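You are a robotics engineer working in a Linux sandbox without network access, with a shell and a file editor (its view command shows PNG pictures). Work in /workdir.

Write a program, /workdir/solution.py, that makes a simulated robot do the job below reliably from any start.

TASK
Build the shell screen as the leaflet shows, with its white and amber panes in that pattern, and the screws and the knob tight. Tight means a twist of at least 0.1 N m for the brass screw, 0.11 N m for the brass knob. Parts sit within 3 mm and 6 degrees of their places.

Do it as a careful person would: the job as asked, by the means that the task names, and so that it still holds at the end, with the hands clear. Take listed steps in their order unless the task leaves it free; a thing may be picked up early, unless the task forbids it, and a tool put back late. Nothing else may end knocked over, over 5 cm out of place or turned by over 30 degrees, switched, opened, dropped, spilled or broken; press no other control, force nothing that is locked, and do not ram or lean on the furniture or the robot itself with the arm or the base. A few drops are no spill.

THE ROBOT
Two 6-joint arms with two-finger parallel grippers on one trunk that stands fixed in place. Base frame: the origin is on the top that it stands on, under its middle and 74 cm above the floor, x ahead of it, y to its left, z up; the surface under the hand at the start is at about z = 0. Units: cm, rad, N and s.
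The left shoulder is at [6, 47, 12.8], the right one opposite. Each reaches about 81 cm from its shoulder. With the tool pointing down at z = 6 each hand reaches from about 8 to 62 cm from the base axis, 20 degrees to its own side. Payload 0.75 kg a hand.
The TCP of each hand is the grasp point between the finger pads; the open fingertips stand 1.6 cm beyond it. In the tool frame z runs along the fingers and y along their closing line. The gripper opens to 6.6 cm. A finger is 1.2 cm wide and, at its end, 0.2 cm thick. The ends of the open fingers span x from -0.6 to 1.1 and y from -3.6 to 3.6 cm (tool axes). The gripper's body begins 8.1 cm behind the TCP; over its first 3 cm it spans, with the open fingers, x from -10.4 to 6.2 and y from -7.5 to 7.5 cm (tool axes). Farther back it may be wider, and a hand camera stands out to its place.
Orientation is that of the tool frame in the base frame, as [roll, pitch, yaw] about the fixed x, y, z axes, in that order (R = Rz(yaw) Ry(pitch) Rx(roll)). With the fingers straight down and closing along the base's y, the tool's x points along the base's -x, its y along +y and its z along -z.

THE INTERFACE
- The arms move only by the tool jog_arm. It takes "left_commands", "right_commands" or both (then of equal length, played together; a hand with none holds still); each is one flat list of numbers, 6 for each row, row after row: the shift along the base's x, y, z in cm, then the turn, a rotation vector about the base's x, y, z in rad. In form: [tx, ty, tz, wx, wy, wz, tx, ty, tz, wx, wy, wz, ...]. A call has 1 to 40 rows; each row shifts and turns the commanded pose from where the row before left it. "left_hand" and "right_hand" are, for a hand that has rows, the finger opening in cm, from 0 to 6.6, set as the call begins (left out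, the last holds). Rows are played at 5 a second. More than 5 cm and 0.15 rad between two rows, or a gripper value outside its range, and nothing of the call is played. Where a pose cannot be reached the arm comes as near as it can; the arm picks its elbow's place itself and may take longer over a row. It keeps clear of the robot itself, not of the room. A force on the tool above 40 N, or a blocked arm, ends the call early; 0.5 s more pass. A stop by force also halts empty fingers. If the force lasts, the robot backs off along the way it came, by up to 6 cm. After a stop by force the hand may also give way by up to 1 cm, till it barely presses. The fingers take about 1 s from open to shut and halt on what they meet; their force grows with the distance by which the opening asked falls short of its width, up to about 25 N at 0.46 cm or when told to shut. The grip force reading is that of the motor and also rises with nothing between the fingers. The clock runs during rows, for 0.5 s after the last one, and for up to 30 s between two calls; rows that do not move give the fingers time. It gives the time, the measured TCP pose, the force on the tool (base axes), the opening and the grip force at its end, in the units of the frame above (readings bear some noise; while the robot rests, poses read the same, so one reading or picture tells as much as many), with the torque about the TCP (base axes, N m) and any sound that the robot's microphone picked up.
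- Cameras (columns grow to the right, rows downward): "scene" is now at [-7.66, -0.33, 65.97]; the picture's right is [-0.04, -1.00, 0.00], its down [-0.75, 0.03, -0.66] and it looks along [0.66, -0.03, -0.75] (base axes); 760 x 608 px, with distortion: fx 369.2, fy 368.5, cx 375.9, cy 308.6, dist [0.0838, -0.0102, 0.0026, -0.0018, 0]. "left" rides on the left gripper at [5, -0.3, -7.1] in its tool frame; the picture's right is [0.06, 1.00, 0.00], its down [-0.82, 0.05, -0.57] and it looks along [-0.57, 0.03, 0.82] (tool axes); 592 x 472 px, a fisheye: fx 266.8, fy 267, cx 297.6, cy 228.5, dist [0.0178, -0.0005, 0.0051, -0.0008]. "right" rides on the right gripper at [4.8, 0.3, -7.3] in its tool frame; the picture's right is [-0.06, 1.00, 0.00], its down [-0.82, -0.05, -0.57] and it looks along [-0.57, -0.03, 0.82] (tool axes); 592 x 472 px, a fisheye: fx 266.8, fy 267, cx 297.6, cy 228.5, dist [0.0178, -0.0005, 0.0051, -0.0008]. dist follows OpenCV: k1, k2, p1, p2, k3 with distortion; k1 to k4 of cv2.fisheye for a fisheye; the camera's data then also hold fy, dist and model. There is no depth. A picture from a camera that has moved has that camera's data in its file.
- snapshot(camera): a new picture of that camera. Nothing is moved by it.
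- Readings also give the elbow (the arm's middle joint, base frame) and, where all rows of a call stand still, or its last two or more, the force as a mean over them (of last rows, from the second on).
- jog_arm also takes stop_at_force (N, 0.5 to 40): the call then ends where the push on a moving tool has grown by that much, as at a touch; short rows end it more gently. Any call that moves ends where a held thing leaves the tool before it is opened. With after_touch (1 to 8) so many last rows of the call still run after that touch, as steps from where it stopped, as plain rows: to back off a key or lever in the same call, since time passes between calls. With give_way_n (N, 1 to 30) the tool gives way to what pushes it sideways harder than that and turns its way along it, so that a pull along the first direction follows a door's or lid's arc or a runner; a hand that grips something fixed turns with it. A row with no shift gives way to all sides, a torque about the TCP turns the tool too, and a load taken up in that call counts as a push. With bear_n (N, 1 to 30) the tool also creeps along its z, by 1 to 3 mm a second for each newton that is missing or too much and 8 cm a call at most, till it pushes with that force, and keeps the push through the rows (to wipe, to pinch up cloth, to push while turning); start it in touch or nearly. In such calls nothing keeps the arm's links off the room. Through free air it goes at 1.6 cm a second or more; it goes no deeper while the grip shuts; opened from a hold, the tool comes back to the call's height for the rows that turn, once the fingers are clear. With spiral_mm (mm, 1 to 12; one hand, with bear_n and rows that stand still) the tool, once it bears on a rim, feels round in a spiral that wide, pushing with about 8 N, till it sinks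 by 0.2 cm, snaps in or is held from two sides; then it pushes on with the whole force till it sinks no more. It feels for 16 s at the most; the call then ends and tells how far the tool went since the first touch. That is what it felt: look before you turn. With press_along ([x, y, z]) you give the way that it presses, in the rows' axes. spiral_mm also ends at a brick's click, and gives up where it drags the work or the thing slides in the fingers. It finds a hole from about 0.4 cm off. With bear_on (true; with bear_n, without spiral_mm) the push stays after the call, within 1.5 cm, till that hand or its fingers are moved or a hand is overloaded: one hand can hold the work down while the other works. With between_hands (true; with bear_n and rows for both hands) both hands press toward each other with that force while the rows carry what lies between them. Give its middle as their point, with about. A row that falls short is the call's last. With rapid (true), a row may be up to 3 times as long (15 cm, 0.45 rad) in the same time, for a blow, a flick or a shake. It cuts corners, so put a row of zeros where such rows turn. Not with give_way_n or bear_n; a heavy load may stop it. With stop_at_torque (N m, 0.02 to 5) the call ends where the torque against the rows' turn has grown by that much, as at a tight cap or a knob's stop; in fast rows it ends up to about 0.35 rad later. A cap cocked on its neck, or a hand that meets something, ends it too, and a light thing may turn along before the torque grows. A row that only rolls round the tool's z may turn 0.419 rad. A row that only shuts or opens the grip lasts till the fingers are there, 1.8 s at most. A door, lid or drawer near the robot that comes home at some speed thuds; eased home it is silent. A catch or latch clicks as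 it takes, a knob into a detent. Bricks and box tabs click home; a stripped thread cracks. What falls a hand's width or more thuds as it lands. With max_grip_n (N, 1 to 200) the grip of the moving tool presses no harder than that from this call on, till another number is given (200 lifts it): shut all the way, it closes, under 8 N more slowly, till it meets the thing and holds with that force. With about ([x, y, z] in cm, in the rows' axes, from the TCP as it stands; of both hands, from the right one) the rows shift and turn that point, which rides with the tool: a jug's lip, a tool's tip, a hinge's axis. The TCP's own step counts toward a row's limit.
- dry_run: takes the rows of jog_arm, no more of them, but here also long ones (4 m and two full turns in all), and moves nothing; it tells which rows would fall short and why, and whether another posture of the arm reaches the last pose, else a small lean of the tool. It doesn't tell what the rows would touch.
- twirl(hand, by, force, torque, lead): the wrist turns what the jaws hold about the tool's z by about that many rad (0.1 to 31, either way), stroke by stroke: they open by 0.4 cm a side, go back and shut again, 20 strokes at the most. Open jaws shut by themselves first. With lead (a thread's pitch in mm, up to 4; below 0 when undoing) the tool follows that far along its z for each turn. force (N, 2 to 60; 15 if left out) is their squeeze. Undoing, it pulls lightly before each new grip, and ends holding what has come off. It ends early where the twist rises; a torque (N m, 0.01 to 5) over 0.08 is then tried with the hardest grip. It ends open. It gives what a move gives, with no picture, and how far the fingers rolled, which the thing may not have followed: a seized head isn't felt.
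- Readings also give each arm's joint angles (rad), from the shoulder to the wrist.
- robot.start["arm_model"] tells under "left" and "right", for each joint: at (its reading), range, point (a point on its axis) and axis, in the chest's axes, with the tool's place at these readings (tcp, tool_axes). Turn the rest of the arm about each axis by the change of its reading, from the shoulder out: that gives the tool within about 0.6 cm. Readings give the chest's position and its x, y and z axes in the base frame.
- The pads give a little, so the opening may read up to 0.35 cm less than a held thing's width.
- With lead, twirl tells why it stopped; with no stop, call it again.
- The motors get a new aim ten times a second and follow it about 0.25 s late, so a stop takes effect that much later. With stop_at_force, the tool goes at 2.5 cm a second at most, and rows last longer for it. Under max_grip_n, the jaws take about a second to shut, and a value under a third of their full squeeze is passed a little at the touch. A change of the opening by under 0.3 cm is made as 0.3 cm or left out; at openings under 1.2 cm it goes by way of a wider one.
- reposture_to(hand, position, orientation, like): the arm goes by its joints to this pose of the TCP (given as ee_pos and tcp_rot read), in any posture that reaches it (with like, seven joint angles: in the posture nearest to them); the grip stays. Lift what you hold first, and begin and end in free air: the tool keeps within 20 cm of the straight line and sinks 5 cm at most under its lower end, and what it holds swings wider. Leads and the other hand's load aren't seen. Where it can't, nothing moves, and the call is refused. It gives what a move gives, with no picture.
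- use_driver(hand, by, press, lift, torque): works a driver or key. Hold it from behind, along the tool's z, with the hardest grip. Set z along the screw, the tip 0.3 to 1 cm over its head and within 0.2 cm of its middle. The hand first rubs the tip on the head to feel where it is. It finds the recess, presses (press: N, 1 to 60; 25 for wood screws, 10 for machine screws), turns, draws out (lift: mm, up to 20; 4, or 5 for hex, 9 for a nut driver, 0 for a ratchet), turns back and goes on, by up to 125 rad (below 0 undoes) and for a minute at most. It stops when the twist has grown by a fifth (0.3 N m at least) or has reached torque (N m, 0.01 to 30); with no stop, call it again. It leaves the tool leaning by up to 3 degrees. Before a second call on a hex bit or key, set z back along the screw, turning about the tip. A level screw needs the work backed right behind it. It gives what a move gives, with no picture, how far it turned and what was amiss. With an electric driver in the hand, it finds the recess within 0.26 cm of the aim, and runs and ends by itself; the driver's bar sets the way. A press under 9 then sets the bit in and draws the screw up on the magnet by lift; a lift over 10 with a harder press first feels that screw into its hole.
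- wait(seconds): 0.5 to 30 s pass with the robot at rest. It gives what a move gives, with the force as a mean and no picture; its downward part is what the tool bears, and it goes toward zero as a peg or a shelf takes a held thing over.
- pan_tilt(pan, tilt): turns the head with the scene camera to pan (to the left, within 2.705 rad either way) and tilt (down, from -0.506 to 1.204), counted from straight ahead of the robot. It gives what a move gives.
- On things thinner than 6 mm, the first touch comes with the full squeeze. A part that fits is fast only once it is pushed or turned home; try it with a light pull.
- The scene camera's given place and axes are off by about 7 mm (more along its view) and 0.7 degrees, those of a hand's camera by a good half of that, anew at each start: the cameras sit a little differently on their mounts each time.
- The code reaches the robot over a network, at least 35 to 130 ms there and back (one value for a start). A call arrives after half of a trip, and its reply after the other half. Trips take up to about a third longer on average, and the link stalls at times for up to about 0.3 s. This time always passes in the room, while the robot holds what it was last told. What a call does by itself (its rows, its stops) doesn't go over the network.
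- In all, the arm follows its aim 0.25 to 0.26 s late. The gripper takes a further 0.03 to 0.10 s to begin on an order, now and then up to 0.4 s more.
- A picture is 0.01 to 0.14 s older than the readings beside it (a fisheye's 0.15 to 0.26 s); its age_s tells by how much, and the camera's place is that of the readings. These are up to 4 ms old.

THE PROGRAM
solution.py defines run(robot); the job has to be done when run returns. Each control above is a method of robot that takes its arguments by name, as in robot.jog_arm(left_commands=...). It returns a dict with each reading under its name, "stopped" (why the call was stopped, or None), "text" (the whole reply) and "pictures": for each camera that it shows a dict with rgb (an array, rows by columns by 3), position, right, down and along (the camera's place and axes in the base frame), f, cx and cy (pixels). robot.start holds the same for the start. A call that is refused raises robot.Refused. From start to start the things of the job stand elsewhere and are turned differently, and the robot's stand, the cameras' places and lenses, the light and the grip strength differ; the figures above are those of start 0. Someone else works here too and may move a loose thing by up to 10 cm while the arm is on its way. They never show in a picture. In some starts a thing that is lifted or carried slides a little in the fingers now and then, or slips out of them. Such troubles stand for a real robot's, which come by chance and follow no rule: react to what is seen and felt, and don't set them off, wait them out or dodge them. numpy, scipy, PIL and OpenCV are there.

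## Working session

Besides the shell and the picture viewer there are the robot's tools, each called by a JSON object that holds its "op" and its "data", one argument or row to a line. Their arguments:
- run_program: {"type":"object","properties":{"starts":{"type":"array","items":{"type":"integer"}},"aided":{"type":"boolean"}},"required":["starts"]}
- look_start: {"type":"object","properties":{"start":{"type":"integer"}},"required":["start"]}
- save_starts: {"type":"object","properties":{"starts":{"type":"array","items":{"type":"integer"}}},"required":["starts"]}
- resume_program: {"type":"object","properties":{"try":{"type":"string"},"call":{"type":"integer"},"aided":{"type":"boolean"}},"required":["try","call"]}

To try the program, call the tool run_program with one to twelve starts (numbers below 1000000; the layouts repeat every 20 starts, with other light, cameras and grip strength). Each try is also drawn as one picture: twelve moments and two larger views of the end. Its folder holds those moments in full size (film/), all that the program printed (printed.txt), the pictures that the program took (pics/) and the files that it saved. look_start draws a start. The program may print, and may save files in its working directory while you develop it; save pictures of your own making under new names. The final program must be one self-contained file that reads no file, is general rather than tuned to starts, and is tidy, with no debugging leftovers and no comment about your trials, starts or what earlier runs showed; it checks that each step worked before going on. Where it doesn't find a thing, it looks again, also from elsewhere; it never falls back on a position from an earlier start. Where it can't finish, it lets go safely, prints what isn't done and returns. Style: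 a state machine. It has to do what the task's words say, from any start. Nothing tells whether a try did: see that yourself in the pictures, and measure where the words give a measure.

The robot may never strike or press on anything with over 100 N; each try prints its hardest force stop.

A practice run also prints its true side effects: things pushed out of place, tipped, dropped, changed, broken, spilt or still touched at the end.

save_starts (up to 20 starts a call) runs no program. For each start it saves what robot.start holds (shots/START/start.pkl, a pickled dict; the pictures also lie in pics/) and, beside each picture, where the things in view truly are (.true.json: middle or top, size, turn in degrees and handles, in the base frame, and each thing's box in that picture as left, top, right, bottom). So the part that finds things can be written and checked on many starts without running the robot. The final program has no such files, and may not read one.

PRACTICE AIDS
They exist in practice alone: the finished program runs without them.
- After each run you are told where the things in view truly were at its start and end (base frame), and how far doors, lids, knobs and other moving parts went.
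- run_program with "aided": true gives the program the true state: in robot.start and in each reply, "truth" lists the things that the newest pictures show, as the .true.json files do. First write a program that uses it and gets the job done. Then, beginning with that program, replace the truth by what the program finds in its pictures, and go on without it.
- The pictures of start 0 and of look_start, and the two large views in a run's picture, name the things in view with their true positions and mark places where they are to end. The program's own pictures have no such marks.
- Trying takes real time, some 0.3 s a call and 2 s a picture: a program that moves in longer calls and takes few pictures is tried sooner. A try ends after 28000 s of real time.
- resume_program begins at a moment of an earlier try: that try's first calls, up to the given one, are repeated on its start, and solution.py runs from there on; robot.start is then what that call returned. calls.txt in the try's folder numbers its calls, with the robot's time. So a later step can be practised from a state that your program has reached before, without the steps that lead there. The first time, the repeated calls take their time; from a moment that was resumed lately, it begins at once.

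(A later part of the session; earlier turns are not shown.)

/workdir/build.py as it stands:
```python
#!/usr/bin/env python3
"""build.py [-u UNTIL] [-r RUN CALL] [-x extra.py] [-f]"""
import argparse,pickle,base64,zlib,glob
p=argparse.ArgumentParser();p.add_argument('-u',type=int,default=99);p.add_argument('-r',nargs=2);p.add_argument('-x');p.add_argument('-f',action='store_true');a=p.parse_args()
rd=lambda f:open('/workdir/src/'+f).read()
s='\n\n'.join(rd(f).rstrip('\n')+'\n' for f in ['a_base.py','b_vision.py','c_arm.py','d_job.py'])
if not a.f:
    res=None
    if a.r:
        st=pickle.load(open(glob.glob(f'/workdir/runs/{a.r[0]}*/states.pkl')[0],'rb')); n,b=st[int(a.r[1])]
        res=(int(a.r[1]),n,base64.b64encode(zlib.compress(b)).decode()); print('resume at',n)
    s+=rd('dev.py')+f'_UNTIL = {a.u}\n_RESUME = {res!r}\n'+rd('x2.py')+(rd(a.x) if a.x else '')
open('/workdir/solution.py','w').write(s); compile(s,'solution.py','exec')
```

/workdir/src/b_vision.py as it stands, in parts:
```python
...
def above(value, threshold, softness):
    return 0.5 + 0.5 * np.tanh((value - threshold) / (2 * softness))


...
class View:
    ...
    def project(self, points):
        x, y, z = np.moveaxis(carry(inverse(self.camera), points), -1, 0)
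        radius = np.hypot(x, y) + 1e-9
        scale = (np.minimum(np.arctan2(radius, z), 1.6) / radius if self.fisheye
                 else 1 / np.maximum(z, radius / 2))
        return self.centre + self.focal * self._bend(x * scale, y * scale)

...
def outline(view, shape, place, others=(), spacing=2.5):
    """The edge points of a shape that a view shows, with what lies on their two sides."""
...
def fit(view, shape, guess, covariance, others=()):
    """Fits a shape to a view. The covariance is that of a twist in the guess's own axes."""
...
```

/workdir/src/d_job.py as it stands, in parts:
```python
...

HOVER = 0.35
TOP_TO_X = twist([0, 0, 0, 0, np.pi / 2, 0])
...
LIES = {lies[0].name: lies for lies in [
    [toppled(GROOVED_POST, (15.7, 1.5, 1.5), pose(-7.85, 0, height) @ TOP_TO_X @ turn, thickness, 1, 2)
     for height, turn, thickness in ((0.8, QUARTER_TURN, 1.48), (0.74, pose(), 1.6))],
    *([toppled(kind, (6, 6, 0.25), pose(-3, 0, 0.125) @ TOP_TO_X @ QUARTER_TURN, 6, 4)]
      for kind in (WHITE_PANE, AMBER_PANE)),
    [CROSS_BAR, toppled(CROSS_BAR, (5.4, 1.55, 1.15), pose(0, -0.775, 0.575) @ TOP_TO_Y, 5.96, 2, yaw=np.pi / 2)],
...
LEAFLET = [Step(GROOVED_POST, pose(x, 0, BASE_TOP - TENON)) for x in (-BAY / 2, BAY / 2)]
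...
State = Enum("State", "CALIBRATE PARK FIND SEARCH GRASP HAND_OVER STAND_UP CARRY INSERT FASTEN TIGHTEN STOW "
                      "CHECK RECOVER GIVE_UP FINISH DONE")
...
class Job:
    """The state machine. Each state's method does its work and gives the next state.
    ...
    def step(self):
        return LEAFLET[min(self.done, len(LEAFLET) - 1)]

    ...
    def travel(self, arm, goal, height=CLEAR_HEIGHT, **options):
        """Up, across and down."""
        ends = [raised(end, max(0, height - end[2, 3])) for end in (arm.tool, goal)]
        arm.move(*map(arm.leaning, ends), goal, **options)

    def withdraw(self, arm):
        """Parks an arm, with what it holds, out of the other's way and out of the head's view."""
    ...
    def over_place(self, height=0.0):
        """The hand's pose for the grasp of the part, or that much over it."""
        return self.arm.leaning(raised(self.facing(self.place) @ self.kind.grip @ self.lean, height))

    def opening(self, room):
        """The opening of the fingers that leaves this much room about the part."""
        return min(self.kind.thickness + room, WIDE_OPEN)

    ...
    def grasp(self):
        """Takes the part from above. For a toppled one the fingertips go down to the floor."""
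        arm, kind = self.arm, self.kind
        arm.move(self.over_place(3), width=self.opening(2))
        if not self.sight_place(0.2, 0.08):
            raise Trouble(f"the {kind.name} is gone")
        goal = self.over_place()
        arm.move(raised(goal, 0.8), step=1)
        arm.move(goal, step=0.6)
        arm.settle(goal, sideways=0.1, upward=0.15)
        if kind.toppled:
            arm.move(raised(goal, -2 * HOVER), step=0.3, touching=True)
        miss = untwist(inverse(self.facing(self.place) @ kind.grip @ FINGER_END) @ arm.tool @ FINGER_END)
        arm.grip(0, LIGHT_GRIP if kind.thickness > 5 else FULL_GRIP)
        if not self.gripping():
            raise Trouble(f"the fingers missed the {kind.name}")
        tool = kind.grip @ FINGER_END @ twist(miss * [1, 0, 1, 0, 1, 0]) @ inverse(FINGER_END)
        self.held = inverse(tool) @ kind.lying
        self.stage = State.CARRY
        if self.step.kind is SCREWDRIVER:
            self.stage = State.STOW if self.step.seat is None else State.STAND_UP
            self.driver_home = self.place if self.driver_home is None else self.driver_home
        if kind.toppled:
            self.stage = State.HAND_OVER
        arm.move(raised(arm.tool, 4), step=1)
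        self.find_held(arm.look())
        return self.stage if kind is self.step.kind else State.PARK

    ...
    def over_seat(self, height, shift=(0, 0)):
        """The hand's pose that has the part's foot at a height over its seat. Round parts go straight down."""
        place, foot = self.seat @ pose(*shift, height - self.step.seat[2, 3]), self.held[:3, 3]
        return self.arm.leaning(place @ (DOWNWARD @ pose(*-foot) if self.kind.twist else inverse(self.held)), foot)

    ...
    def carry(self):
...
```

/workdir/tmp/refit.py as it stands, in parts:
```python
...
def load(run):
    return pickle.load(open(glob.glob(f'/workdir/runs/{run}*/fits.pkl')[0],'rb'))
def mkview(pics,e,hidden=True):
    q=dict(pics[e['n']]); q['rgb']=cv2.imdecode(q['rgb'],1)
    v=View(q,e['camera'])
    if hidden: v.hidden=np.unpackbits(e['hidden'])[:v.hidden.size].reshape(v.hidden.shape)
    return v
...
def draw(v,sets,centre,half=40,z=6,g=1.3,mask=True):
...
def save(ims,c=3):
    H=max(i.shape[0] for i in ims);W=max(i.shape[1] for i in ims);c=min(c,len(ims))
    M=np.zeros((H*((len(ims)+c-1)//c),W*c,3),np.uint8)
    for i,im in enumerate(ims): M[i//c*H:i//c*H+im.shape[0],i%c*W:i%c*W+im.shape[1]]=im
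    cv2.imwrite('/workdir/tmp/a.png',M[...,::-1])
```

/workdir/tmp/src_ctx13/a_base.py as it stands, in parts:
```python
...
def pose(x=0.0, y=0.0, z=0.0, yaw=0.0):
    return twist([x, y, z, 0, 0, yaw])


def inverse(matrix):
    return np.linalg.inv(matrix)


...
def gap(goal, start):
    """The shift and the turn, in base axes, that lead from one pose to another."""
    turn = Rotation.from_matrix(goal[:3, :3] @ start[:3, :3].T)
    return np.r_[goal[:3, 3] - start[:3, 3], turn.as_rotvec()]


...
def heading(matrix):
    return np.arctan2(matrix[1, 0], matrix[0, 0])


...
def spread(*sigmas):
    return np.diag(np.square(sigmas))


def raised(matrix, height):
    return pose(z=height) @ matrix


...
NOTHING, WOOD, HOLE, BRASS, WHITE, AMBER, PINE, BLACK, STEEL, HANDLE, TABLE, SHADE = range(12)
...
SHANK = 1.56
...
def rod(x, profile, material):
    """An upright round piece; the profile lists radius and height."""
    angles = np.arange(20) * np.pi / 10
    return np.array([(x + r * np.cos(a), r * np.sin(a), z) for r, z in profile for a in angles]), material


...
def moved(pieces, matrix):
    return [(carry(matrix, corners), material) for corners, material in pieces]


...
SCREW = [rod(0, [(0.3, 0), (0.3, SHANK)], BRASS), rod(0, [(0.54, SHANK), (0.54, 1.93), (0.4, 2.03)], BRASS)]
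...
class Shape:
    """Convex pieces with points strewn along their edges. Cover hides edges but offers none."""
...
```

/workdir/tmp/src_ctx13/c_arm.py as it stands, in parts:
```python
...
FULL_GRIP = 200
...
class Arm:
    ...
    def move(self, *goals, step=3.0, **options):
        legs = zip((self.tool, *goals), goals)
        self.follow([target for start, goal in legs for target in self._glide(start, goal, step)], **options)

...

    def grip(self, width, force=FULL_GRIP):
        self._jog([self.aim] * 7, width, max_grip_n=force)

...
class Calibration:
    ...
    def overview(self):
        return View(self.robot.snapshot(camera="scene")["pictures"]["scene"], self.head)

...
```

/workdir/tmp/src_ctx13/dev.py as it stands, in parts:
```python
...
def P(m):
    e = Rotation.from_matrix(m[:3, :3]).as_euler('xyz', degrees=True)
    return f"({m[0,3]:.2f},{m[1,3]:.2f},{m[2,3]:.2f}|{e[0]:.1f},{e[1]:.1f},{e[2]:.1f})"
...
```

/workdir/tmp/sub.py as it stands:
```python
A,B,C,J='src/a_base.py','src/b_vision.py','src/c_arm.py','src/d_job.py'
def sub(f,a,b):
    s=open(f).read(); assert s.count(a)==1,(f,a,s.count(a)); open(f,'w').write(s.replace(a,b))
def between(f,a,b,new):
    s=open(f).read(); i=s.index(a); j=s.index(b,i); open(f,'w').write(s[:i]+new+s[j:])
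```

```bash
cd /workdir && for s in 0 3; do echo; echo START $s; sed -n '/DROPPED/,$p' runs/043_start$s/printed.txt | grep -vE " fit (ON_|FRAME)|clear_lean| (left|right) -> " | grep -E "^==|DROPPED|^[A-Z_]+:|best_lie|grip|find_held|STOP|heard|Trace|Error" | cut -c1-170 | awk '!( /best_lie/ && $5+0<0.3 && $4+0<0.3)' ; done
```

```text
START 0
   DROPPED white pane [([12.0, 17.9, 0.1], 29.0, 90), ([28.0, 32.8, 3.4], -100.0, 0), ([32.0, 32.1, 3.4], -100.0, 0)]
CARRY: dev drop
== #67 t=151 RECOVER step 0 white pane frame (23.44,2.99,0.00|-0.0,0.0,16.6)
   #68 grip (0,) w 0.0 force 17.8
   #69 grip (1.5,) w 1.49 force 0.1
   #70 grip (6.48,) w 6.49 force 0.0
== #72 t=163 PARK step 0 white pane frame (23.45,2.99,0.00|-0.0,-0.0,16.7)
== #72 t=163 SEARCH step 0 white pane frame (23.45,2.99,0.00|-0.0,-0.0,16.7)
   #73 best_lie [True] 0.97 (12.08,18.08,0.24|0.8,1.5,29.3)
   #73 best_lie [True] 0.49 (22.85,-24.74,0.19|5.0,-0.3,77.3)
   #73 best_lie [True] 0.56 (21.67,-36.94,0.09|-0.3,-0.7,82.4)
   #73 best_lie [True] 0.45 (22.28,-31.52,0.21|0.5,-0.6,83.4)
   #73 best_lie [True] 0.51 (33.15,35.01,0.24|-1.5,-1.0,-13.5)
   #75 best_lie [True] 0.98 (12.14,18.19,0.31|1.1,0.9,28.7)
   #81 grip (0,) w 1.6 force 24.8
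   #84 grip (5,) w 5.0 force 0.1
   #89 best_lie [True] 0.98 (12.14,18.15,0.13|0.2,0.2,28.9)
== #90 t=209 GRASP step 0 white pane frame (23.74,-3.17,0.01|0.0,0.0,-16.1)
   #96 grip (0, 12) w 5.92 force 11.6
   #98 find_held held (-3.47,0.01,-1.36|90.0,-0.2,89.9) 
== #98 t=222 PARK step 0 white pane frame (23.74,-3.17,0.01|0.0,0.0,-16.1)
== #98 t=222 HAND_OVER step 0 white pane frame (23.74,-3.17,0.01|0.0,0.0,-16.1)
   #100 find_held held (-3.47,0.01,-1.36|89.9,-0.1,90.0) 
   #106 grip (0,) w 0.15 force 24.9
   #107 grip (6.6,) w 6.59 force 0.1
   #112 find_held held (-0.31,0.01,-6.38|0.1,-0.4,0.0) 
== #112 t=257 PARK step 0 white pane frame (23.74,-3.17,0.01|0.0,0.0,-16.1)
   #114 grip (1.75,) w 1.72 force 0.0
== #115 t=270 PARK step 1 amber pane frame (23.74,-3.17,0.01|0.0,0.0,-16.1)
   #119 grip (0,) w 1.57 force 24.7
   #122 grip (5,) w 4.98 force 0.1
== #125 t=298 FIND step 1 amber pane frame (23.85,2.83,-0.01|-0.0,0.0,16.5)
== #128 t=305 GRASP step 1 amber pane frame (23.85,2.83,-0.01|-0.0,0.0,16.5)
   #133 grip (0, 200) w 0.13 force 25.5
   #135 find_held held (-0.38,0.05,-6.36|0.4,0.9,-0.1) 
   #138 jog_arm   heard: thud
   #138 grip (2.75,) w 2.73 force 0.1
   DROPPED amber pane [([35.7, 31.4, 3.4], -100.0, 0), ([39.6, 30.7, 3.4], -100.0, 0), ([17.4, 15.1, 0.9], -13.0, 76)]
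CARRY: dev drop
== #140 t=331 RECOVER step 1 amber pane frame (23.85,2.83,-0.01|-0.0,0.0,16.5)
   #141 grip (0,) w 0.0 force 18.0
   #142 grip (1.5,) w 1.49 force 0.1
   #143 grip (6.48,) w 6.49 force 0.0
== #145 t=343 PARK step 1 amber pane frame (23.89,2.81,0.00|-0.0,-0.0,16.5)
   #150 grip (0,) w 1.57 force 25.4
   #153 grip (5,) w 4.98 force 0.1
== #156 t=368 SEARCH step 1 amber pane frame (22.92,2.66,-0.01|-0.0,0.0,14.6)
   #157 best_lie [True] 0.87 (17.81,15.54,0.23|5.6,-0.8,-14.2)
   #157 best_lie [True] 0.57 (41.07,32.83,0.26|-2.1,-1.3,-16.0)
   #157 best_lie [True] 0.55 (44.04,32.10,0.15|1.1,0.1,77.4)
   #159 best_lie [True] 0.95 (17.58,15.38,0.72|13.9,-1.0,-13.0)
   #167 grip (0,) w 1.57 force 24.9
   #170 grip (5,) w 4.98 force 0.0
   #175 best_lie [True] 0.96 (17.58,15.41,0.85|14.7,0.1,-12.7)
== #176 t=417 GRASP step 1 amber pane frame (22.98,-3.12,0.03|0.0,0.0,-16.1)
   #184 grip (0, 12) w 5.92 force 12.0
   #186 find_held held (-3.34,-0.01,-0.71|98.3,-0.2,90.3) 
== #186 t=433 PARK step 1 amber pane frame (22.98,-3.12,0.03|0.0,0.0,-16.1)
== #186 t=433 HAND_OVER step 1 amber pane frame (22.98,-3.12,0.03|0.0,0.0,-16.1)
   #188 find_held held (-3.33,-0.01,-0.72|98.0,-0.2,90.2) 
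   #197 grip (0,) w 0.15 force 25.1
   #198 grip (6.6,) w 6.59 force 0.1
   #203 find_held held (-0.28,0.01,-6.44|0.2,-0.1,-0.1) 
== #203 t=473 PARK step 1 amber pane frame (22.98,-3.12,0.03|0.0,0.0,-16.1)
   #205 grip (1.75,) w 1.72 force 0.0
== #206 t=485 PARK step 2 white pane frame (22.98,-3.12,0.03|0.0,0.0,-16.1)
   #210 grip (0,) w 1.6 force 25.0
   #213 grip (5,) w 5.0 force 0.0
== #216 t=512 FIND step 2 white pane frame (22.83,2.75,-0.00|-0.0,-0.0,15.7)
== #219 t=519 GRASP step 2 white pane frame (22.83,2.75,-0.00|-0.0,-0.0,15.7)
   #225 grip (0, 200) w 0.13 force 25.1
   #227 find_held held (-0.30,0.02,-6.41|0.2,-0.2,-0.0) 
   #228 jog_arm STOP stopped in row 36 (left hand): the force on the tool passed its limit at 43 N (the readings are from after the 
CARRY: the left arm was stopped: stopped in row 36 (left hand): the force on the tool passed its limit at 43 N (the readings are from after the stop); the commanded pose 
== #228 t=540 RECOVER step 2 white pane frame (22.83,2.75,-0.00|-0.0,-0.0,15.7)
   #229 grip (0,) w 0.13 force 25.1
   #230 grip (6.5,) w 6.49 force 0.1
== #232 t=547 PARK step 2 white pane frame (22.80,2.80,0.00|0.0,-0.0,15.6)
   #234 grip (1.75,) w 1.72 force 0.0
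== #235 t=559 FINISH step 3 white pane frame (22.80,2.80,0.00|0.0,-0.0,15.6)

START 3
   DROPPED screw [([41.6, -36.3, 1.4], -94.0, 0), ([13.8, -16.7, 0.4], -144.0, 79), ([28.5, -37.1, 2.1], -4.0, 0)]
CARRY: dev drop
== #63 t=141 RECOVER step 0 screw frame (22.86,-2.98,-0.01|0.0,0.0,-16.3)
   #64 grip (0,) w 0.0 force 26.0
   #65 grip (6.48,) w 6.47 force 0.1
   #66 grip (1.5,) w 1.51 force 0.1
== #68 t=153 PARK step 0 screw frame (23.10,-2.85,0.00|0.0,-0.0,-16.4)
== #68 t=153 SEARCH step 0 screw frame (23.10,-2.85,0.00|0.0,-0.0,-16.4)
   #69 best_lie [True] 0.50 (42.51,-30.37,0.30|-0.0,-0.0,-30.2)
   #69 best_lie [True] 0.46 (24.96,-37.79,0.12|0.0,0.0,-76.4)
   #69 best_lie [True] 0.83 (29.76,-37.87,0.33|0.0,-0.0,101.6)
   #69 best_lie [True] 0.92 (13.72,-16.54,0.19|-0.0,-0.0,89.7)
   #69 best_lie [True] 0.68 (37.76,19.87,0.21|0.0,0.0,94.3)
   #69 best_lie [True] 0.53 (25.32,-36.84,0.34|-0.0,-0.1,108.7)
   #71 best_lie [True] 0.68 (14.06,-16.67,0.09|-0.0,-0.1,93.3)
   #76 grip (0,) w 1.6 force 33.0
   #79 grip (5,) w 4.98 force 0.1
   #84 best_lie [True] 0.92 (13.88,-16.33,-0.23|-0.0,0.0,91.2)
== #85 t=197 GRASP step 0 screw frame (23.17,3.04,0.00|-0.0,0.0,15.4)
   #92 jog_arm STOP stopped in row 6 (right hand): the force on the tool passed its limit at 45 N (the readings are from after the 
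GRASP: the right arm was stopped: stopped in row 6 (right hand): the force on the tool passed its limit at 45 N (the readings are from after the stop); the commanded pose
== #92 t=208 RECOVER step 0 screw frame (23.17,3.04,0.00|-0.0,0.0,15.4)
   #93 grip (6.48,) w 6.47 force 0.1
   #94 grip (4.1,) w 4.09 force 0.0
== #96 t=218 PARK step 0 screw frame (23.25,3.09,0.00|0.0,-0.0,15.2)
   #101 grip (0,) w 1.6 force 32.8
   #104 grip (5,) w 4.98 force 0.0
== #107 t=246 FIND step 0 screw frame (23.26,-2.95,-0.01|0.0,0.0,-16.3)
== #110 t=251 GRASP step 0 screw frame (23.26,-2.95,-0.01|0.0,0.0,-16.3)
   #115 grip (0, 200) w 0.95 force 32.9
   #117 find_held held (-0.08,0.03,-2.97|0.5,-1.6,-0.0) 
   #119 grip (2.58,) w 2.55 force 0.0
== #120 t=279 PARK step 1 knob frame (23.26,-2.95,-0.01|0.0,0.0,-16.3)
== #120 t=279 FIND step 1 knob frame (23.26,-2.95,-0.01|0.0,0.0,-16.3)
== #123 t=285 GRASP step 1 knob frame (23.26,-2.95,-0.01|0.0,0.0,-16.3)
   #128 grip (0, 200) w 2.52 force 33.6
   #130 find_held held (-0.09,-0.00,-2.16|-0.1,-0.9,-0.0) 
   #132 grip (5.0600000000000005,) w 5.01 force 0.0
   DROPPED knob [([10.8, -19.8, 1.3], -138.0, 90)]
CARRY: dev drop
== #134 t=307 RECOVER step 1 knob frame (23.26,-2.95,-0.01|0.0,0.0,-16.3)
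   #135 grip (0,) w 0.0 force 26.1
   #136 grip (6.48,) w 6.5 force 0.1
   #137 grip (1.5,) w 1.51 force 0.1
== #139 t=319 PARK step 1 knob frame (23.25,-3.06,0.00|0.0,-0.0,-16.3)
== #139 t=319 SEARCH step 1 knob frame (23.25,-3.06,0.00|0.0,-0.0,-16.3)
   #140 best_lie [False, True] 0.96 (10.88,-19.76,0.14|-0.0,0.1,138.3)
   #140 best_lie [True, False] 0.77 (25.50,-37.62,0.34|0.2,-0.0,6.3)
   #140 best_lie [False, True] 0.76 (37.72,20.22,0.16|0.2,0.1,-159.2)
   #140 best_lie [False, True] 0.69 (26.07,19.68,0.22|-0.2,-0.3,3.1)
   #140 best_lie [False, True] 0.73 (28.26,-37.53,-0.03|-0.2,0.8,179.7)
   #140 best_lie [False, True] 0.91 (21.41,32.37,0.20|-0.1,0.1,-83.8)
   #142 best_lie [False, True] 0.84 (11.18,-19.91,0.10|0.0,-0.1,133.9)
   #149 grip (0,) w 1.57 force 32.9
   #152 grip (5,) w 4.98 force 0.0
   #157 best_lie [False, True] 0.96 (10.96,-19.64,0.02|-0.2,0.4,131.4)
== #158 t=371 GRASP step 1 knob frame (23.32,3.20,0.01|-0.0,0.0,15.9)
   #165 grip (0, 200) w 2.46 force 32.9
   #167 find_held held (-1.27,-0.01,-0.29|91.0,-0.1,90.1) 
== #167 t=385 PARK step 1 knob frame (23.32,3.20,0.01|-0.0,0.0,15.9)
== #167 t=385 HAND_OVER step 1 knob frame (23.32,3.20,0.01|-0.0,0.0,15.9)
   #169 find_held held (-1.31,-0.01,-0.24|90.1,-0.1,90.1) 
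   #176 grip (0,) w 2.46 force 33.3
   #177 grip (4.4399999999999995,) w 4.45 force 0.1
   #182 find_held held (0.03,0.01,-2.08|-0.1,0.4,180.0) 
== #182 t=421 PARK step 1 knob frame (23.32,3.20,0.01|-0.0,0.0,15.9)
   #184 grip (4.0600000000000005,) w 4.06 force 0.0
== #185 t=434 PARK step 2 cross bar frame (23.32,3.20,0.01|-0.0,0.0,15.9)
   #189 grip (0,) w 1.57 force 32.9
   #192 grip (5,) w 4.98 force 0.0
== #195 t=460 FIND step 2 cross bar frame (23.83,-2.99,-0.00|0.0,0.0,-16.4)
== #198 t=466 GRASP step 2 cross bar frame (23.83,-2.99,-0.00|0.0,0.0,-16.4)
GRASP: the cross bar is gone
== #200 t=468 RECOVER step 2 cross bar frame (23.83,-2.99,-0.00|0.0,0.0,-16.4)
   #201 grip (6.48,) w 6.47 force 0.0
   #202 grip (4.640000000000001,) w 4.65 force 0.1
== #204 t=477 PARK step 2 cross bar frame (23.80,-3.06,0.00|0.0,-0.0,-16.4)
   #208 grip (0,) w 1.57 force 33.2
   #211 grip (5,) w 4.98 force 0.1
== #214 t=501 FIND step 2 cross bar frame (22.74,-2.70,-0.00|-0.0,-0.0,-15.4)
== #214 t=501 SEARCH step 2 cross bar frame (22.74,-2.70,-0.00|-0.0,-0.0,-15.4)
   #215 best_lie [True, False] 0.91 (34.82,-29.51,0.21|0.0,-0.2,-89.7)
   #215 best_lie [True, False] 0.59 (24.03,-22.59,0.23|0.1,-0.4,-2.5)
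   #215 best_lie [False, True] 0.53 (43.23,-23.82,0.36|0.0,-0.5,-2.5)
   #215 best_lie [False, True] 0.70 (35.69,24.33,0.23|-0.1,-0.1,26.5)
   #215 best_lie [False, True] 0.78 (42.33,21.57,0.17|-0.0,-0.2,21.2)
   #215 best_lie [False, True] 0.83 (29.72,21.02,0.20|-0.0,-0.1,27.2)
   #217 best_lie [True, False] 0.94 (34.98,-29.57,0.30|-0.0,-0.3,-90.0)
   #219 best_lie [True, False] 0.94 (34.96,-29.32,0.38|-0.1,-5.7,-90.1)
== #220 t=514 GRASP step 2 cross bar frame (22.74,-2.70,-0.00|-0.0,-0.0,-15.4)
   #225 grip (0, 200) w 1.09 force 32.8
   #227 find_held held (-0.44,0.00,-1.96|-0.3,1.2,-0.2) 
== #227 t=525 PARK step 2 cross bar frame (22.74,-2.70,-0.00|-0.0,-0.0,-15.4)
   #229 grip (3.65,) w 3.67 force 0.1
   DROPPED cross bar [([14.0, -20.4, 8.4], -158.0, 57), ([27.2, -30.8, 1.2], -102.0, 0), ([25.0, -28.8, 1.2], -92.0, 0)]
CARRY: dev drop
== #231 t=538 RECOVER step 2 cross bar frame (22.74,-2.70,-0.00|-0.0,-0.0,-15.4)
   #232 grip (0,) w 0.0 force 26.1
   #233 grip (6.48,) w 6.47 force 0.1
   #234 grip (1.5,) w 1.51 force 0.1
== #236 t=549 PARK step 2 cross bar frame (22.76,-2.64,0.00|0.0,-0.0,-15.4)
== #236 t=549 SEARCH step 2 cross bar frame (22.76,-2.64,0.00|0.0,-0.0,-15.4)
   #237 best_lie [True, False] 0.63 (24.33,-22.62,0.25|0.2,0.0,-3.2)
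   #237 best_lie [True, False] 0.57 (43.13,-23.08,0.21|-0.0,-0.2,-3.7)
   #237 best_lie [False, True] 0.72 (35.70,24.33,0.23|-0.1,-0.0,26.7)
   #237 best_lie [False, True] 0.73 (42.38,21.62,0.18|-0.0,-0.6,22.5)
   #237 best_lie [False, True] 0.81 (29.70,20.98,0.19|-0.0,-0.1,26.5)
   #237 best_lie [True, False] 0.76 (11.39,-11.32,0.22|0.1,0.4,-13.2)
   #242 best_lie [True, False] 0.87 (11.59,-11.42,0.22|0.1,0.1,-12.7)
   #244 best_lie [True, False] 0.86 (11.41,-11.29,0.39|0.1,-2.4,-12.7)
== #245 t=571 GRASP step 2 cross bar frame (22.76,-2.64,0.00|0.0,-0.0,-15.4)
   #250 grip (0, 200) w 1.09 force 33.6
   #252 find_held held (-0.48,0.01,-2.20|-0.1,1.6,-0.3) 
== #252 t=582 PARK step 2 cross bar frame (22.76,-2.64,0.00|0.0,-0.0,-15.4)
   #255 grip (2.65,) w 2.69 force 0.1
== #256 t=601 PARK step 3 top rail frame (22.76,-2.64,0.00|0.0,-0.0,-15.4)
== #256 t=601 FIND step 3 top rail frame (22.76,-2.64,0.00|0.0,-0.0,-15.4)
== #259 t=607 GRASP step 3 top rail frame (22.76,-2.64,0.00|0.0,-0.0,-15.4)
   #264 grip (0, 200) w 2.44 force 33.2
   #266 find_held held (-0.48,-0.01,-2.07|-0.3,-0.0,0.0) 
   #268 grip (5.0,) w 5.04 force 0.0
   DROPPED top rail [([33.0, -22.6, 1.9], -4.0, 0)]
CARRY: dev drop
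== #270 t=628 RECOVER step 3 top rail frame (22.76,-2.64,0.00|0.0,-0.0,-15.4)
   #271 grip (0,) w 0.0 force 26.1
   #272 grip (6.6,) w 6.47 force 0.1
   #273 grip (1.5,) w 1.51 force 0.1
== #275 t=639 PARK step 3 top rail frame (22.76,-2.64,0.00|0.0,-0.0,-15.4)
== #275 t=639 SEARCH step 3 top rail frame (22.76,-2.64,0.00|0.0,-0.0,-15.4)
   #276 best_lie [True, False] 0.95 (17.83,-16.02,0.17|-0.1,-0.1,5.8)
   #276 best_lie [False, True] 0.39 (5.58,-17.31,0.27|-0.9,1.3,-173.9)
   #276 best_lie [False, True] 0.46 (30.34,-14.82,0.23|-0.6,0.7,-174.1)
   #276 best_lie [False, True] 0.43 (27.48,19.77,0.10|0.0,4.4,28.0)
   #278 best_lie [True, False] 0.93 (18.04,-15.81,0.07|10.0,-1.2,5.7)
   #280 best_lie [True, False] 0.94 (17.88,-15.96,0.13|7.9,0.2,6.0)
== #281 t=655 GRASP step 3 top rail frame (22.76,-2.64,0.00|0.0,-0.0,-15.4)
   #286 grip (0, 200) w 2.44 force 33.8
   #288 find_held held (-0.42,0.00,-2.02|0.2,-0.2,0.1) 
== #288 t=666 PARK step 3 top rail frame (22.76,-2.64,0.00|0.0,-0.0,-15.4)
   #290 grip (4.0,) w 4.06 force 0.1
== #291 t=680 FINISH step 4 top rail frame (22.76,-2.64,0.00|0.0,-0.0,-15.4)
```

```bash
cd /workdir && grep -nE "^   #(7[01]|8[3-9]|9[0-2]) |^   #19[7-9]|^   #200" runs/043_start3/printed.txt | cut -c1-200; python3 tmp/fv.py 043_start3 71 84 87 198 200 217 -c 3 -z 2 --crop 150,180,440,420 -g 1.2
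```

```text
83:   #70 right -> (12.99,-19.45,23.00|-0.0,-0.0,75.8) err [-0.06 -0.02 0.06|0.2 -0.2 -0.1] F [-1.6, -2.1, -2.7] w 6.61 
84:   #71 fit 2 score 0.68 at (14.06,-16.67,0.09|-0.0,-0.1,93.3) moved [-0.13 -0.34 -0.10|0.0 -0.1 3.7] sd [0.20 0.11 0.75|0.8 1.7 6.6]
85:   #71 fit 2 score 0.57 at (13.91,-16.56,0.05|-0.0,0.0,-96.6) moved [0.02 0.18 -0.13|-0.0 -0.0 -6.3] sd [0.17 0.10 0.69|0.8 1.7 5.4]
86:   #71 best_lie [True] 0.68 (14.06,-16.67,0.09|-0.0,-0.1,93.3)
99:   #83 right -> (14.10,-17.39,8.02|-0.0,-17.3,93.3) err [-0.02 0.32 0.13|0.2 -0.4 0.2] F [1.1, 2.7, 1.4] w 3.61 
100:   #84 fit 2 score 0.92 at (13.88,-16.33,-0.23|-0.0,0.0,91.2) moved [0.34 0.16 -0.32|-0.0 0.1 -2.1] sd [0.11 0.02 0.20|0.8 1.6 1.4]
101:   #84 fit 2 score 0.57 at (13.94,-16.55,0.30|0.1,0.2,-70.5) moved [-0.13 -0.11 0.21|0.0 0.1 16.2] sd [0.13 0.04 0.24|0.8 1.5 1.5]
102:   #84 best_lie [True] 0.92 (13.88,-16.33,-0.23|-0.0,0.0,91.2)
103:   #84 clear_lean [0.00 0.00 0.00|0.0 0.0 0.0]
104:   #85 right -> (13.90,-17.06,7.70|-0.0,-17.2,91.2) err [0.06 0.27 0.07|-0.1 -0.2 0.3] F [0.2, 1.6, -0.8] w 3.61 
106:   #86 right -> (13.90,-17.06,4.70|-0.0,-17.2,91.2) err [0.01 0.10 -0.05|0.0 0.0 0.1] F [2.3, 3.3, -0.7] w 2.6 
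107:   #87 fit 2 score 0.92 at (13.83,-16.28,-0.20|-0.0,-0.0,91.4) moved [0.06 0.06 0.03|-0.0 -0.0 0.1] sd [0.05 0.01 0.07|0.4 0.4 0.9]
108:   #88 right -> (13.84,-17.00,2.53|-0.0,-17.2,91.4) err [0.08 0.11 -0.02|0.3 0.1 -0.1] F [-0.5, 3.7, -2.3] w 2.6 
109:   #89 right -> (13.84,-17.00,1.73|-0.0,-17.2,91.4) err [0.06 0.10 0.07|0.1 -0.1 -0.2] F [0.7, -1.3, 5.8] w 2.63 
110:   #90 right -> (13.84,-17.00,1.73|-0.0,-17.2,91.4) err [0.06 0.09 0.08|0.2 -0.1 -0.2] F [0.0, -0.8, 1.7] w 2.63 
111:   #91 right -> (13.84,-17.00,1.73|-0.0,-17.2,91.4) err [0.05 0.09 0.07|0.3 -0.0 -0.0] F [1.0, 4.1, 1.1] w 2.6 
112:   #92 jog_arm STOP stopped in row 6 (right hand): the force on the tool passed its limit at 45 N (the readings are from after the 
113:   #92 right -> (13.84,-17.00,1.03|-0.0,-17.2,91.4) err [0.05 0.08 0.77|0.6 0.1 0.2] F [1.4, 0.4, 6.6] w 2.6 T
263:   #197 right -> (29.94,-28.73,8.50|-0.0,-0.0,81.7) err [0.23 0.13 -0.05|-0.3 -0.2 0.1] F [4.2, 1.7, 0.2] w 4.14 
264:   #198 fit 3 score 0.92 at (30.12,-28.99,0.41|-0.0,0.0,81.1) moved [0.12 -0.22 0.01|0.0 0.0 -0.6] sd [0.04 0.01 0.09|0.4 0.4 0.3]
266:   #199 right -> (30.18,-28.64,5.51|-0.0,-0.0,81.1) err [0.07 0.15 0.14|0.2 -0.4 0.3] F [-2.1, -0.4, -1.3] w 3.14 
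267:   #200 fit 3 score 0.06 at (30.12,-28.98,0.41|-0.0,0.0,80.9) moved [0.01 0.01 0.00|-0.0 0.0 -0.2] sd [0.09 0.04 0.08|0.4 0.4 1.3]
```

View /workdir/tmp/a.png

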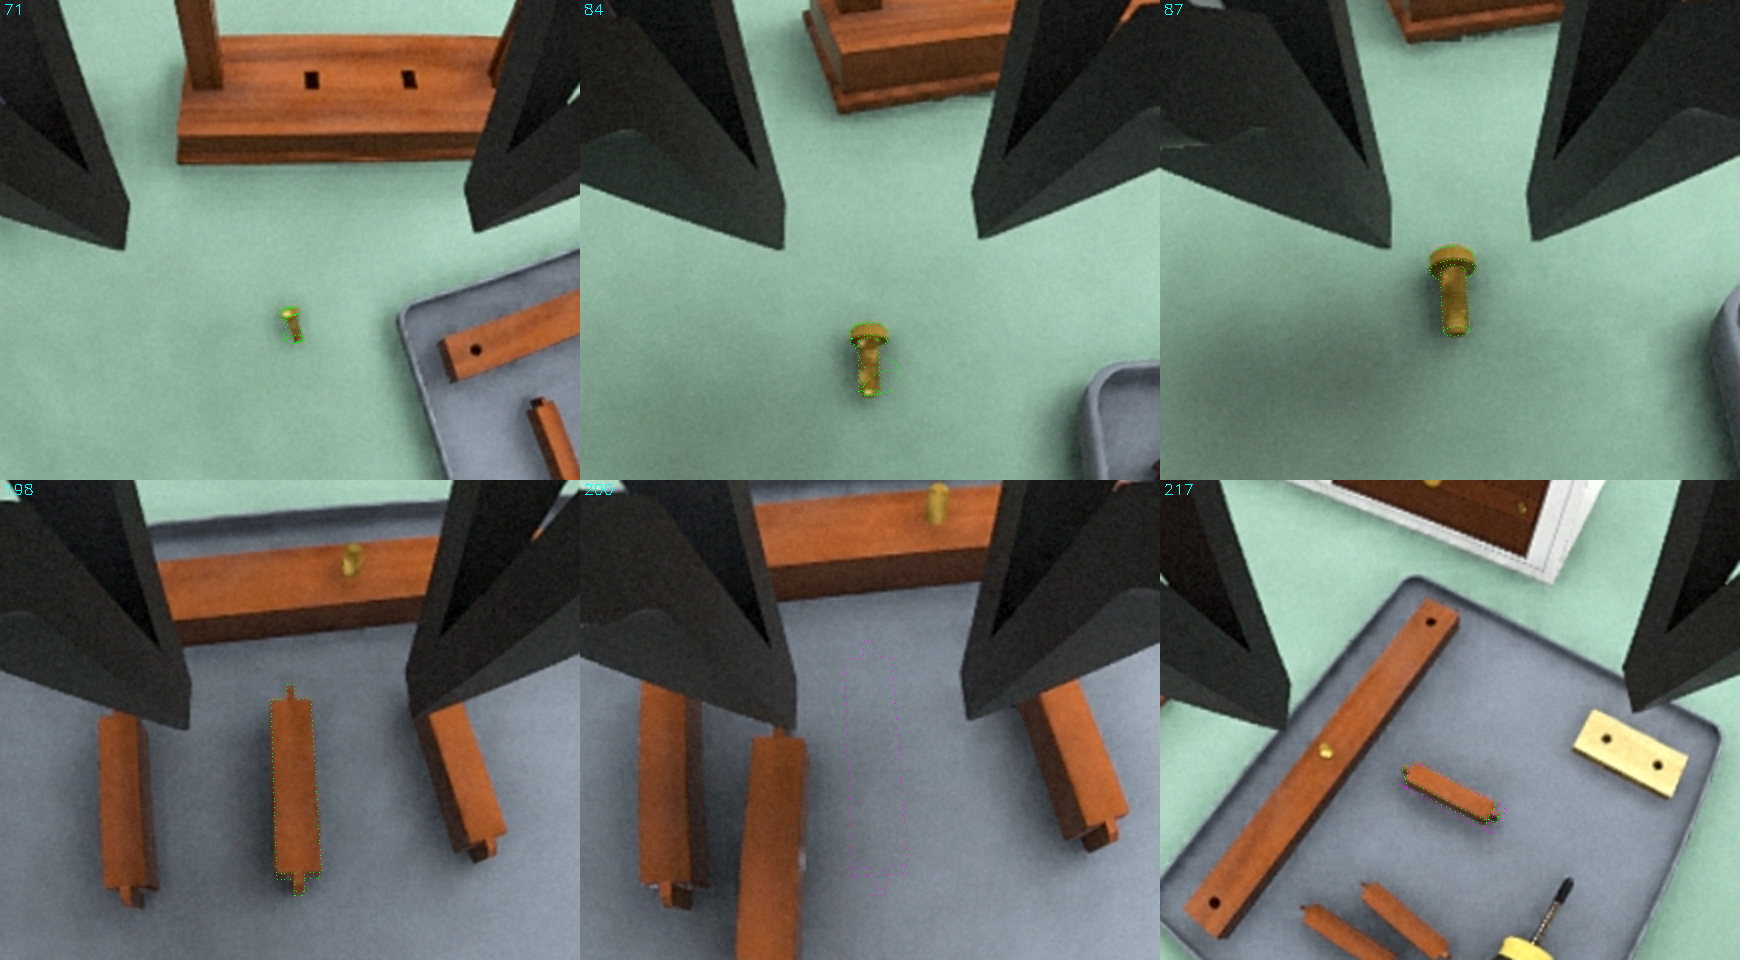

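```bash
cd /workdir && python3 - <<'E'
import json
t=json.load(open(__import__('glob').glob('shots/3/pics/*scene.true.json')[0]))
for x in (t if isinstance(t,list) else t.get('things',t)):
    if 'screw' in str(x.get('name','')): print(x)
E
cat > tmp/t1.py <<'E'
exec(open('/workdir/tmp/refit.py').read())
pics,log=load('043_start3')
ims=[]
for n in (84,87):
    es=[e for e in log if e['n']==n]
    e=max(es,key=lambda e:e['score']); v=mkview(pics,e)
    lie=LIES['screw'][0]
    for name,pc in (('orig',SCREW),('s.95',[(c*.95,m) for c,m in SCREW]),('short',[rod(0, [(0.27, 0.1), (0.29, SHANK)], BRASS), SCREW[1]])):
        f=fit(v,Shape(moved(pc,lie.lying)),e['pose'],spread(.4,.4,.5,.02,.05,.1)); print(n,name,round(f.score,2),f.pose[:3,3])
    f=fit(v,Shape(moved(SCREW,lie.lying)),pose(13.8,-16.6,0.05,heading(e['pose'])),spread(.4,.4,.02,.02,.05,.1)); print(n,'floor',round(f.score,2),f.pose[:3,3])
    ed=outline(v,Shape(moved(SCREW,lie.lying)),f.pose); p=v.project(carry(f.pose,ed.points))
    ims.append(draw(v,[(p,(0,255,255))],p.mean(0),35,10))
save(ims)
E
python3 tmp/t1.py
```

```text
{'name': 'brass screw', 'centre': [41.6, -36.2, 1.4], 'size': [1.1, 1.1, 2.0], 'yaw': -94.0, 'tilt': 0, 'foot_top_z': [0.4, 2.4], 'box': [553, 325, 559, 331]}
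{'name': 'brass screw', 'centre': [41.4, -39.7, 1.4], 'size': [1.1, 1.1, 2.0], 'yaw': -94.0, 'tilt': 0, 'foot_top_z': [0.4, 2.4], 'box': [570, 327, 576, 333]}
84 orig 0.92 [ 13.88 -16.18  -0.51]
84 s.95 0.89 [ 13.89 -16.41   0.03]
84 short 0.84 [ 13.88 -16.39  -0.16]
84 floor 0.89 [ 13.89 -16.49   0.05]
87 orig 0.91 [ 13.82 -16.34  -0.12]
87 s.95 0.92 [ 13.82 -16.36   0.06]
87 short 0.94 [ 13.82 -16.39  -0.06]
87 floor 0.89 [ 13.82 -16.46   0.05]
```

View /workdir/tmp/a.png

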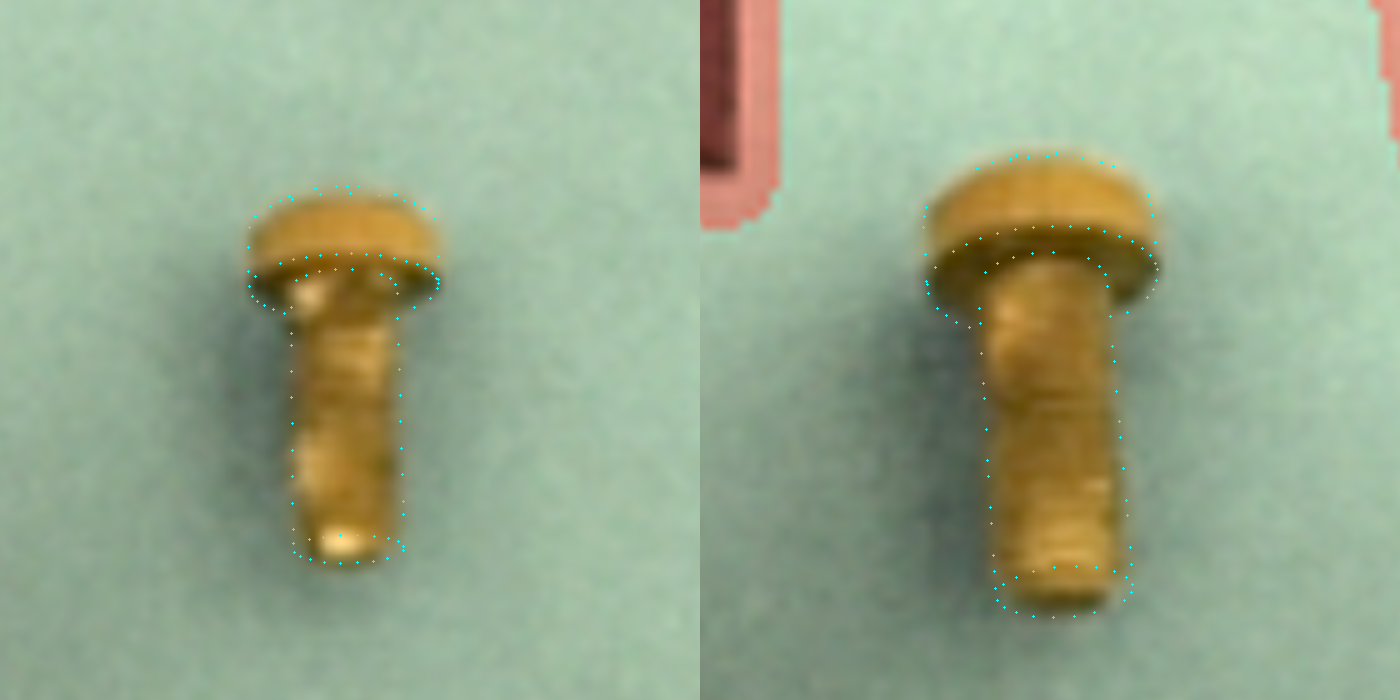

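```bash
cd /workdir && python3 - <<'E'
exec(open('/workdir/tmp/sub.py').read())
sub(C,'''    def grip(self, width, force=FULL_GRIP):''','''    def touch_down(self):
        """Lets the tool down in short steps until something holds it back, by 1 cm at most."""
        for goal in [raised(self.tool, -depth) for depth in (0.25, 0.5, 0.75, 1)]:
            self.move(goal, step=0.3, touching=True)
            if gap(self.tool, goal)[2] > 0.17:
                break

    def grip(self, width, force=FULL_GRIP):''')
sub(J,'''            arm.move(raised(goal, -2 * HOVER), step=0.3, touching=True)
''','''            arm.touch_down()
''')
sub(J,'HOVER = 0.35','HOVER = 0.6')
sub(J,'''        """Takes the part from above. For a toppled one the fingertips go down to the floor."""
        arm, kind = self.arm, self.kind
        arm.move(self.over_place(3), width=self.opening(2))
''','''        """Takes the part from above. For a toppled one the fingertips go down to the floor.

        Every other attempt opens the fingers less, as a neighbour may lie close.
        """
        arm, kind = self.arm, self.kind
        arm.move(self.over_place(3), width=self.opening(2 - self.setbacks % 2))
''')
E
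cat > src/x10.py <<'E'
# dev: where do parts end when let go over the frame
_real_carry = Job.carry
_ORDER = {(33.73, 10.97, 23.17): [0, 1, 2, 3, 4, 8, 9, 10], (33.05, 12.77, 23.2): [0, 1, 5, 6, 7, 12, 13, 17, 11]}
_rng = np.random.default_rng(5)
def _carry(job):
    if job.done < 2: return _real_carry(job)
    arm = job.arm
    hover = job.over_seat(job.kind.entry + 1.6, (_rng.normal() * 0.5, arm.sign * _rng.uniform(0.3, 3.5)))
    job.travel(arm, hover, hover[2, 3] + 0.8)
    arm.grip(job.opening(2.5))
    job.held = None
    job.withdraw(arm)
    job.world.overview()
    print('   DROPPED', job.kind.name, 'from', P(inverse(job.world.frame) @ hover), [(carry(inverse(job.world.frame), t['centre']), t['yaw'], t['tilt']) for t in _TRUTH.get('t', []) if job.kind.name.split()[-1] in t['name'] and job.kind.name.split()[0] in t['name']])
    job.done += 1; job.kind = job.step.kind; job.setbacks = 0; job.stage = State.FIND
    return State.PARK if job.done < len(LEAFLET) else State.FINISH
Job.carry = _carry
_run9 = run
def run(robot):
    LEAFLET[:] = [LEAFLET[i] for i in _ORDER[tuple(robot.start['left_ee_pos'])]]
    _run9(robot)
E
./build.py -x x10.py
```

```text
(no output)
```

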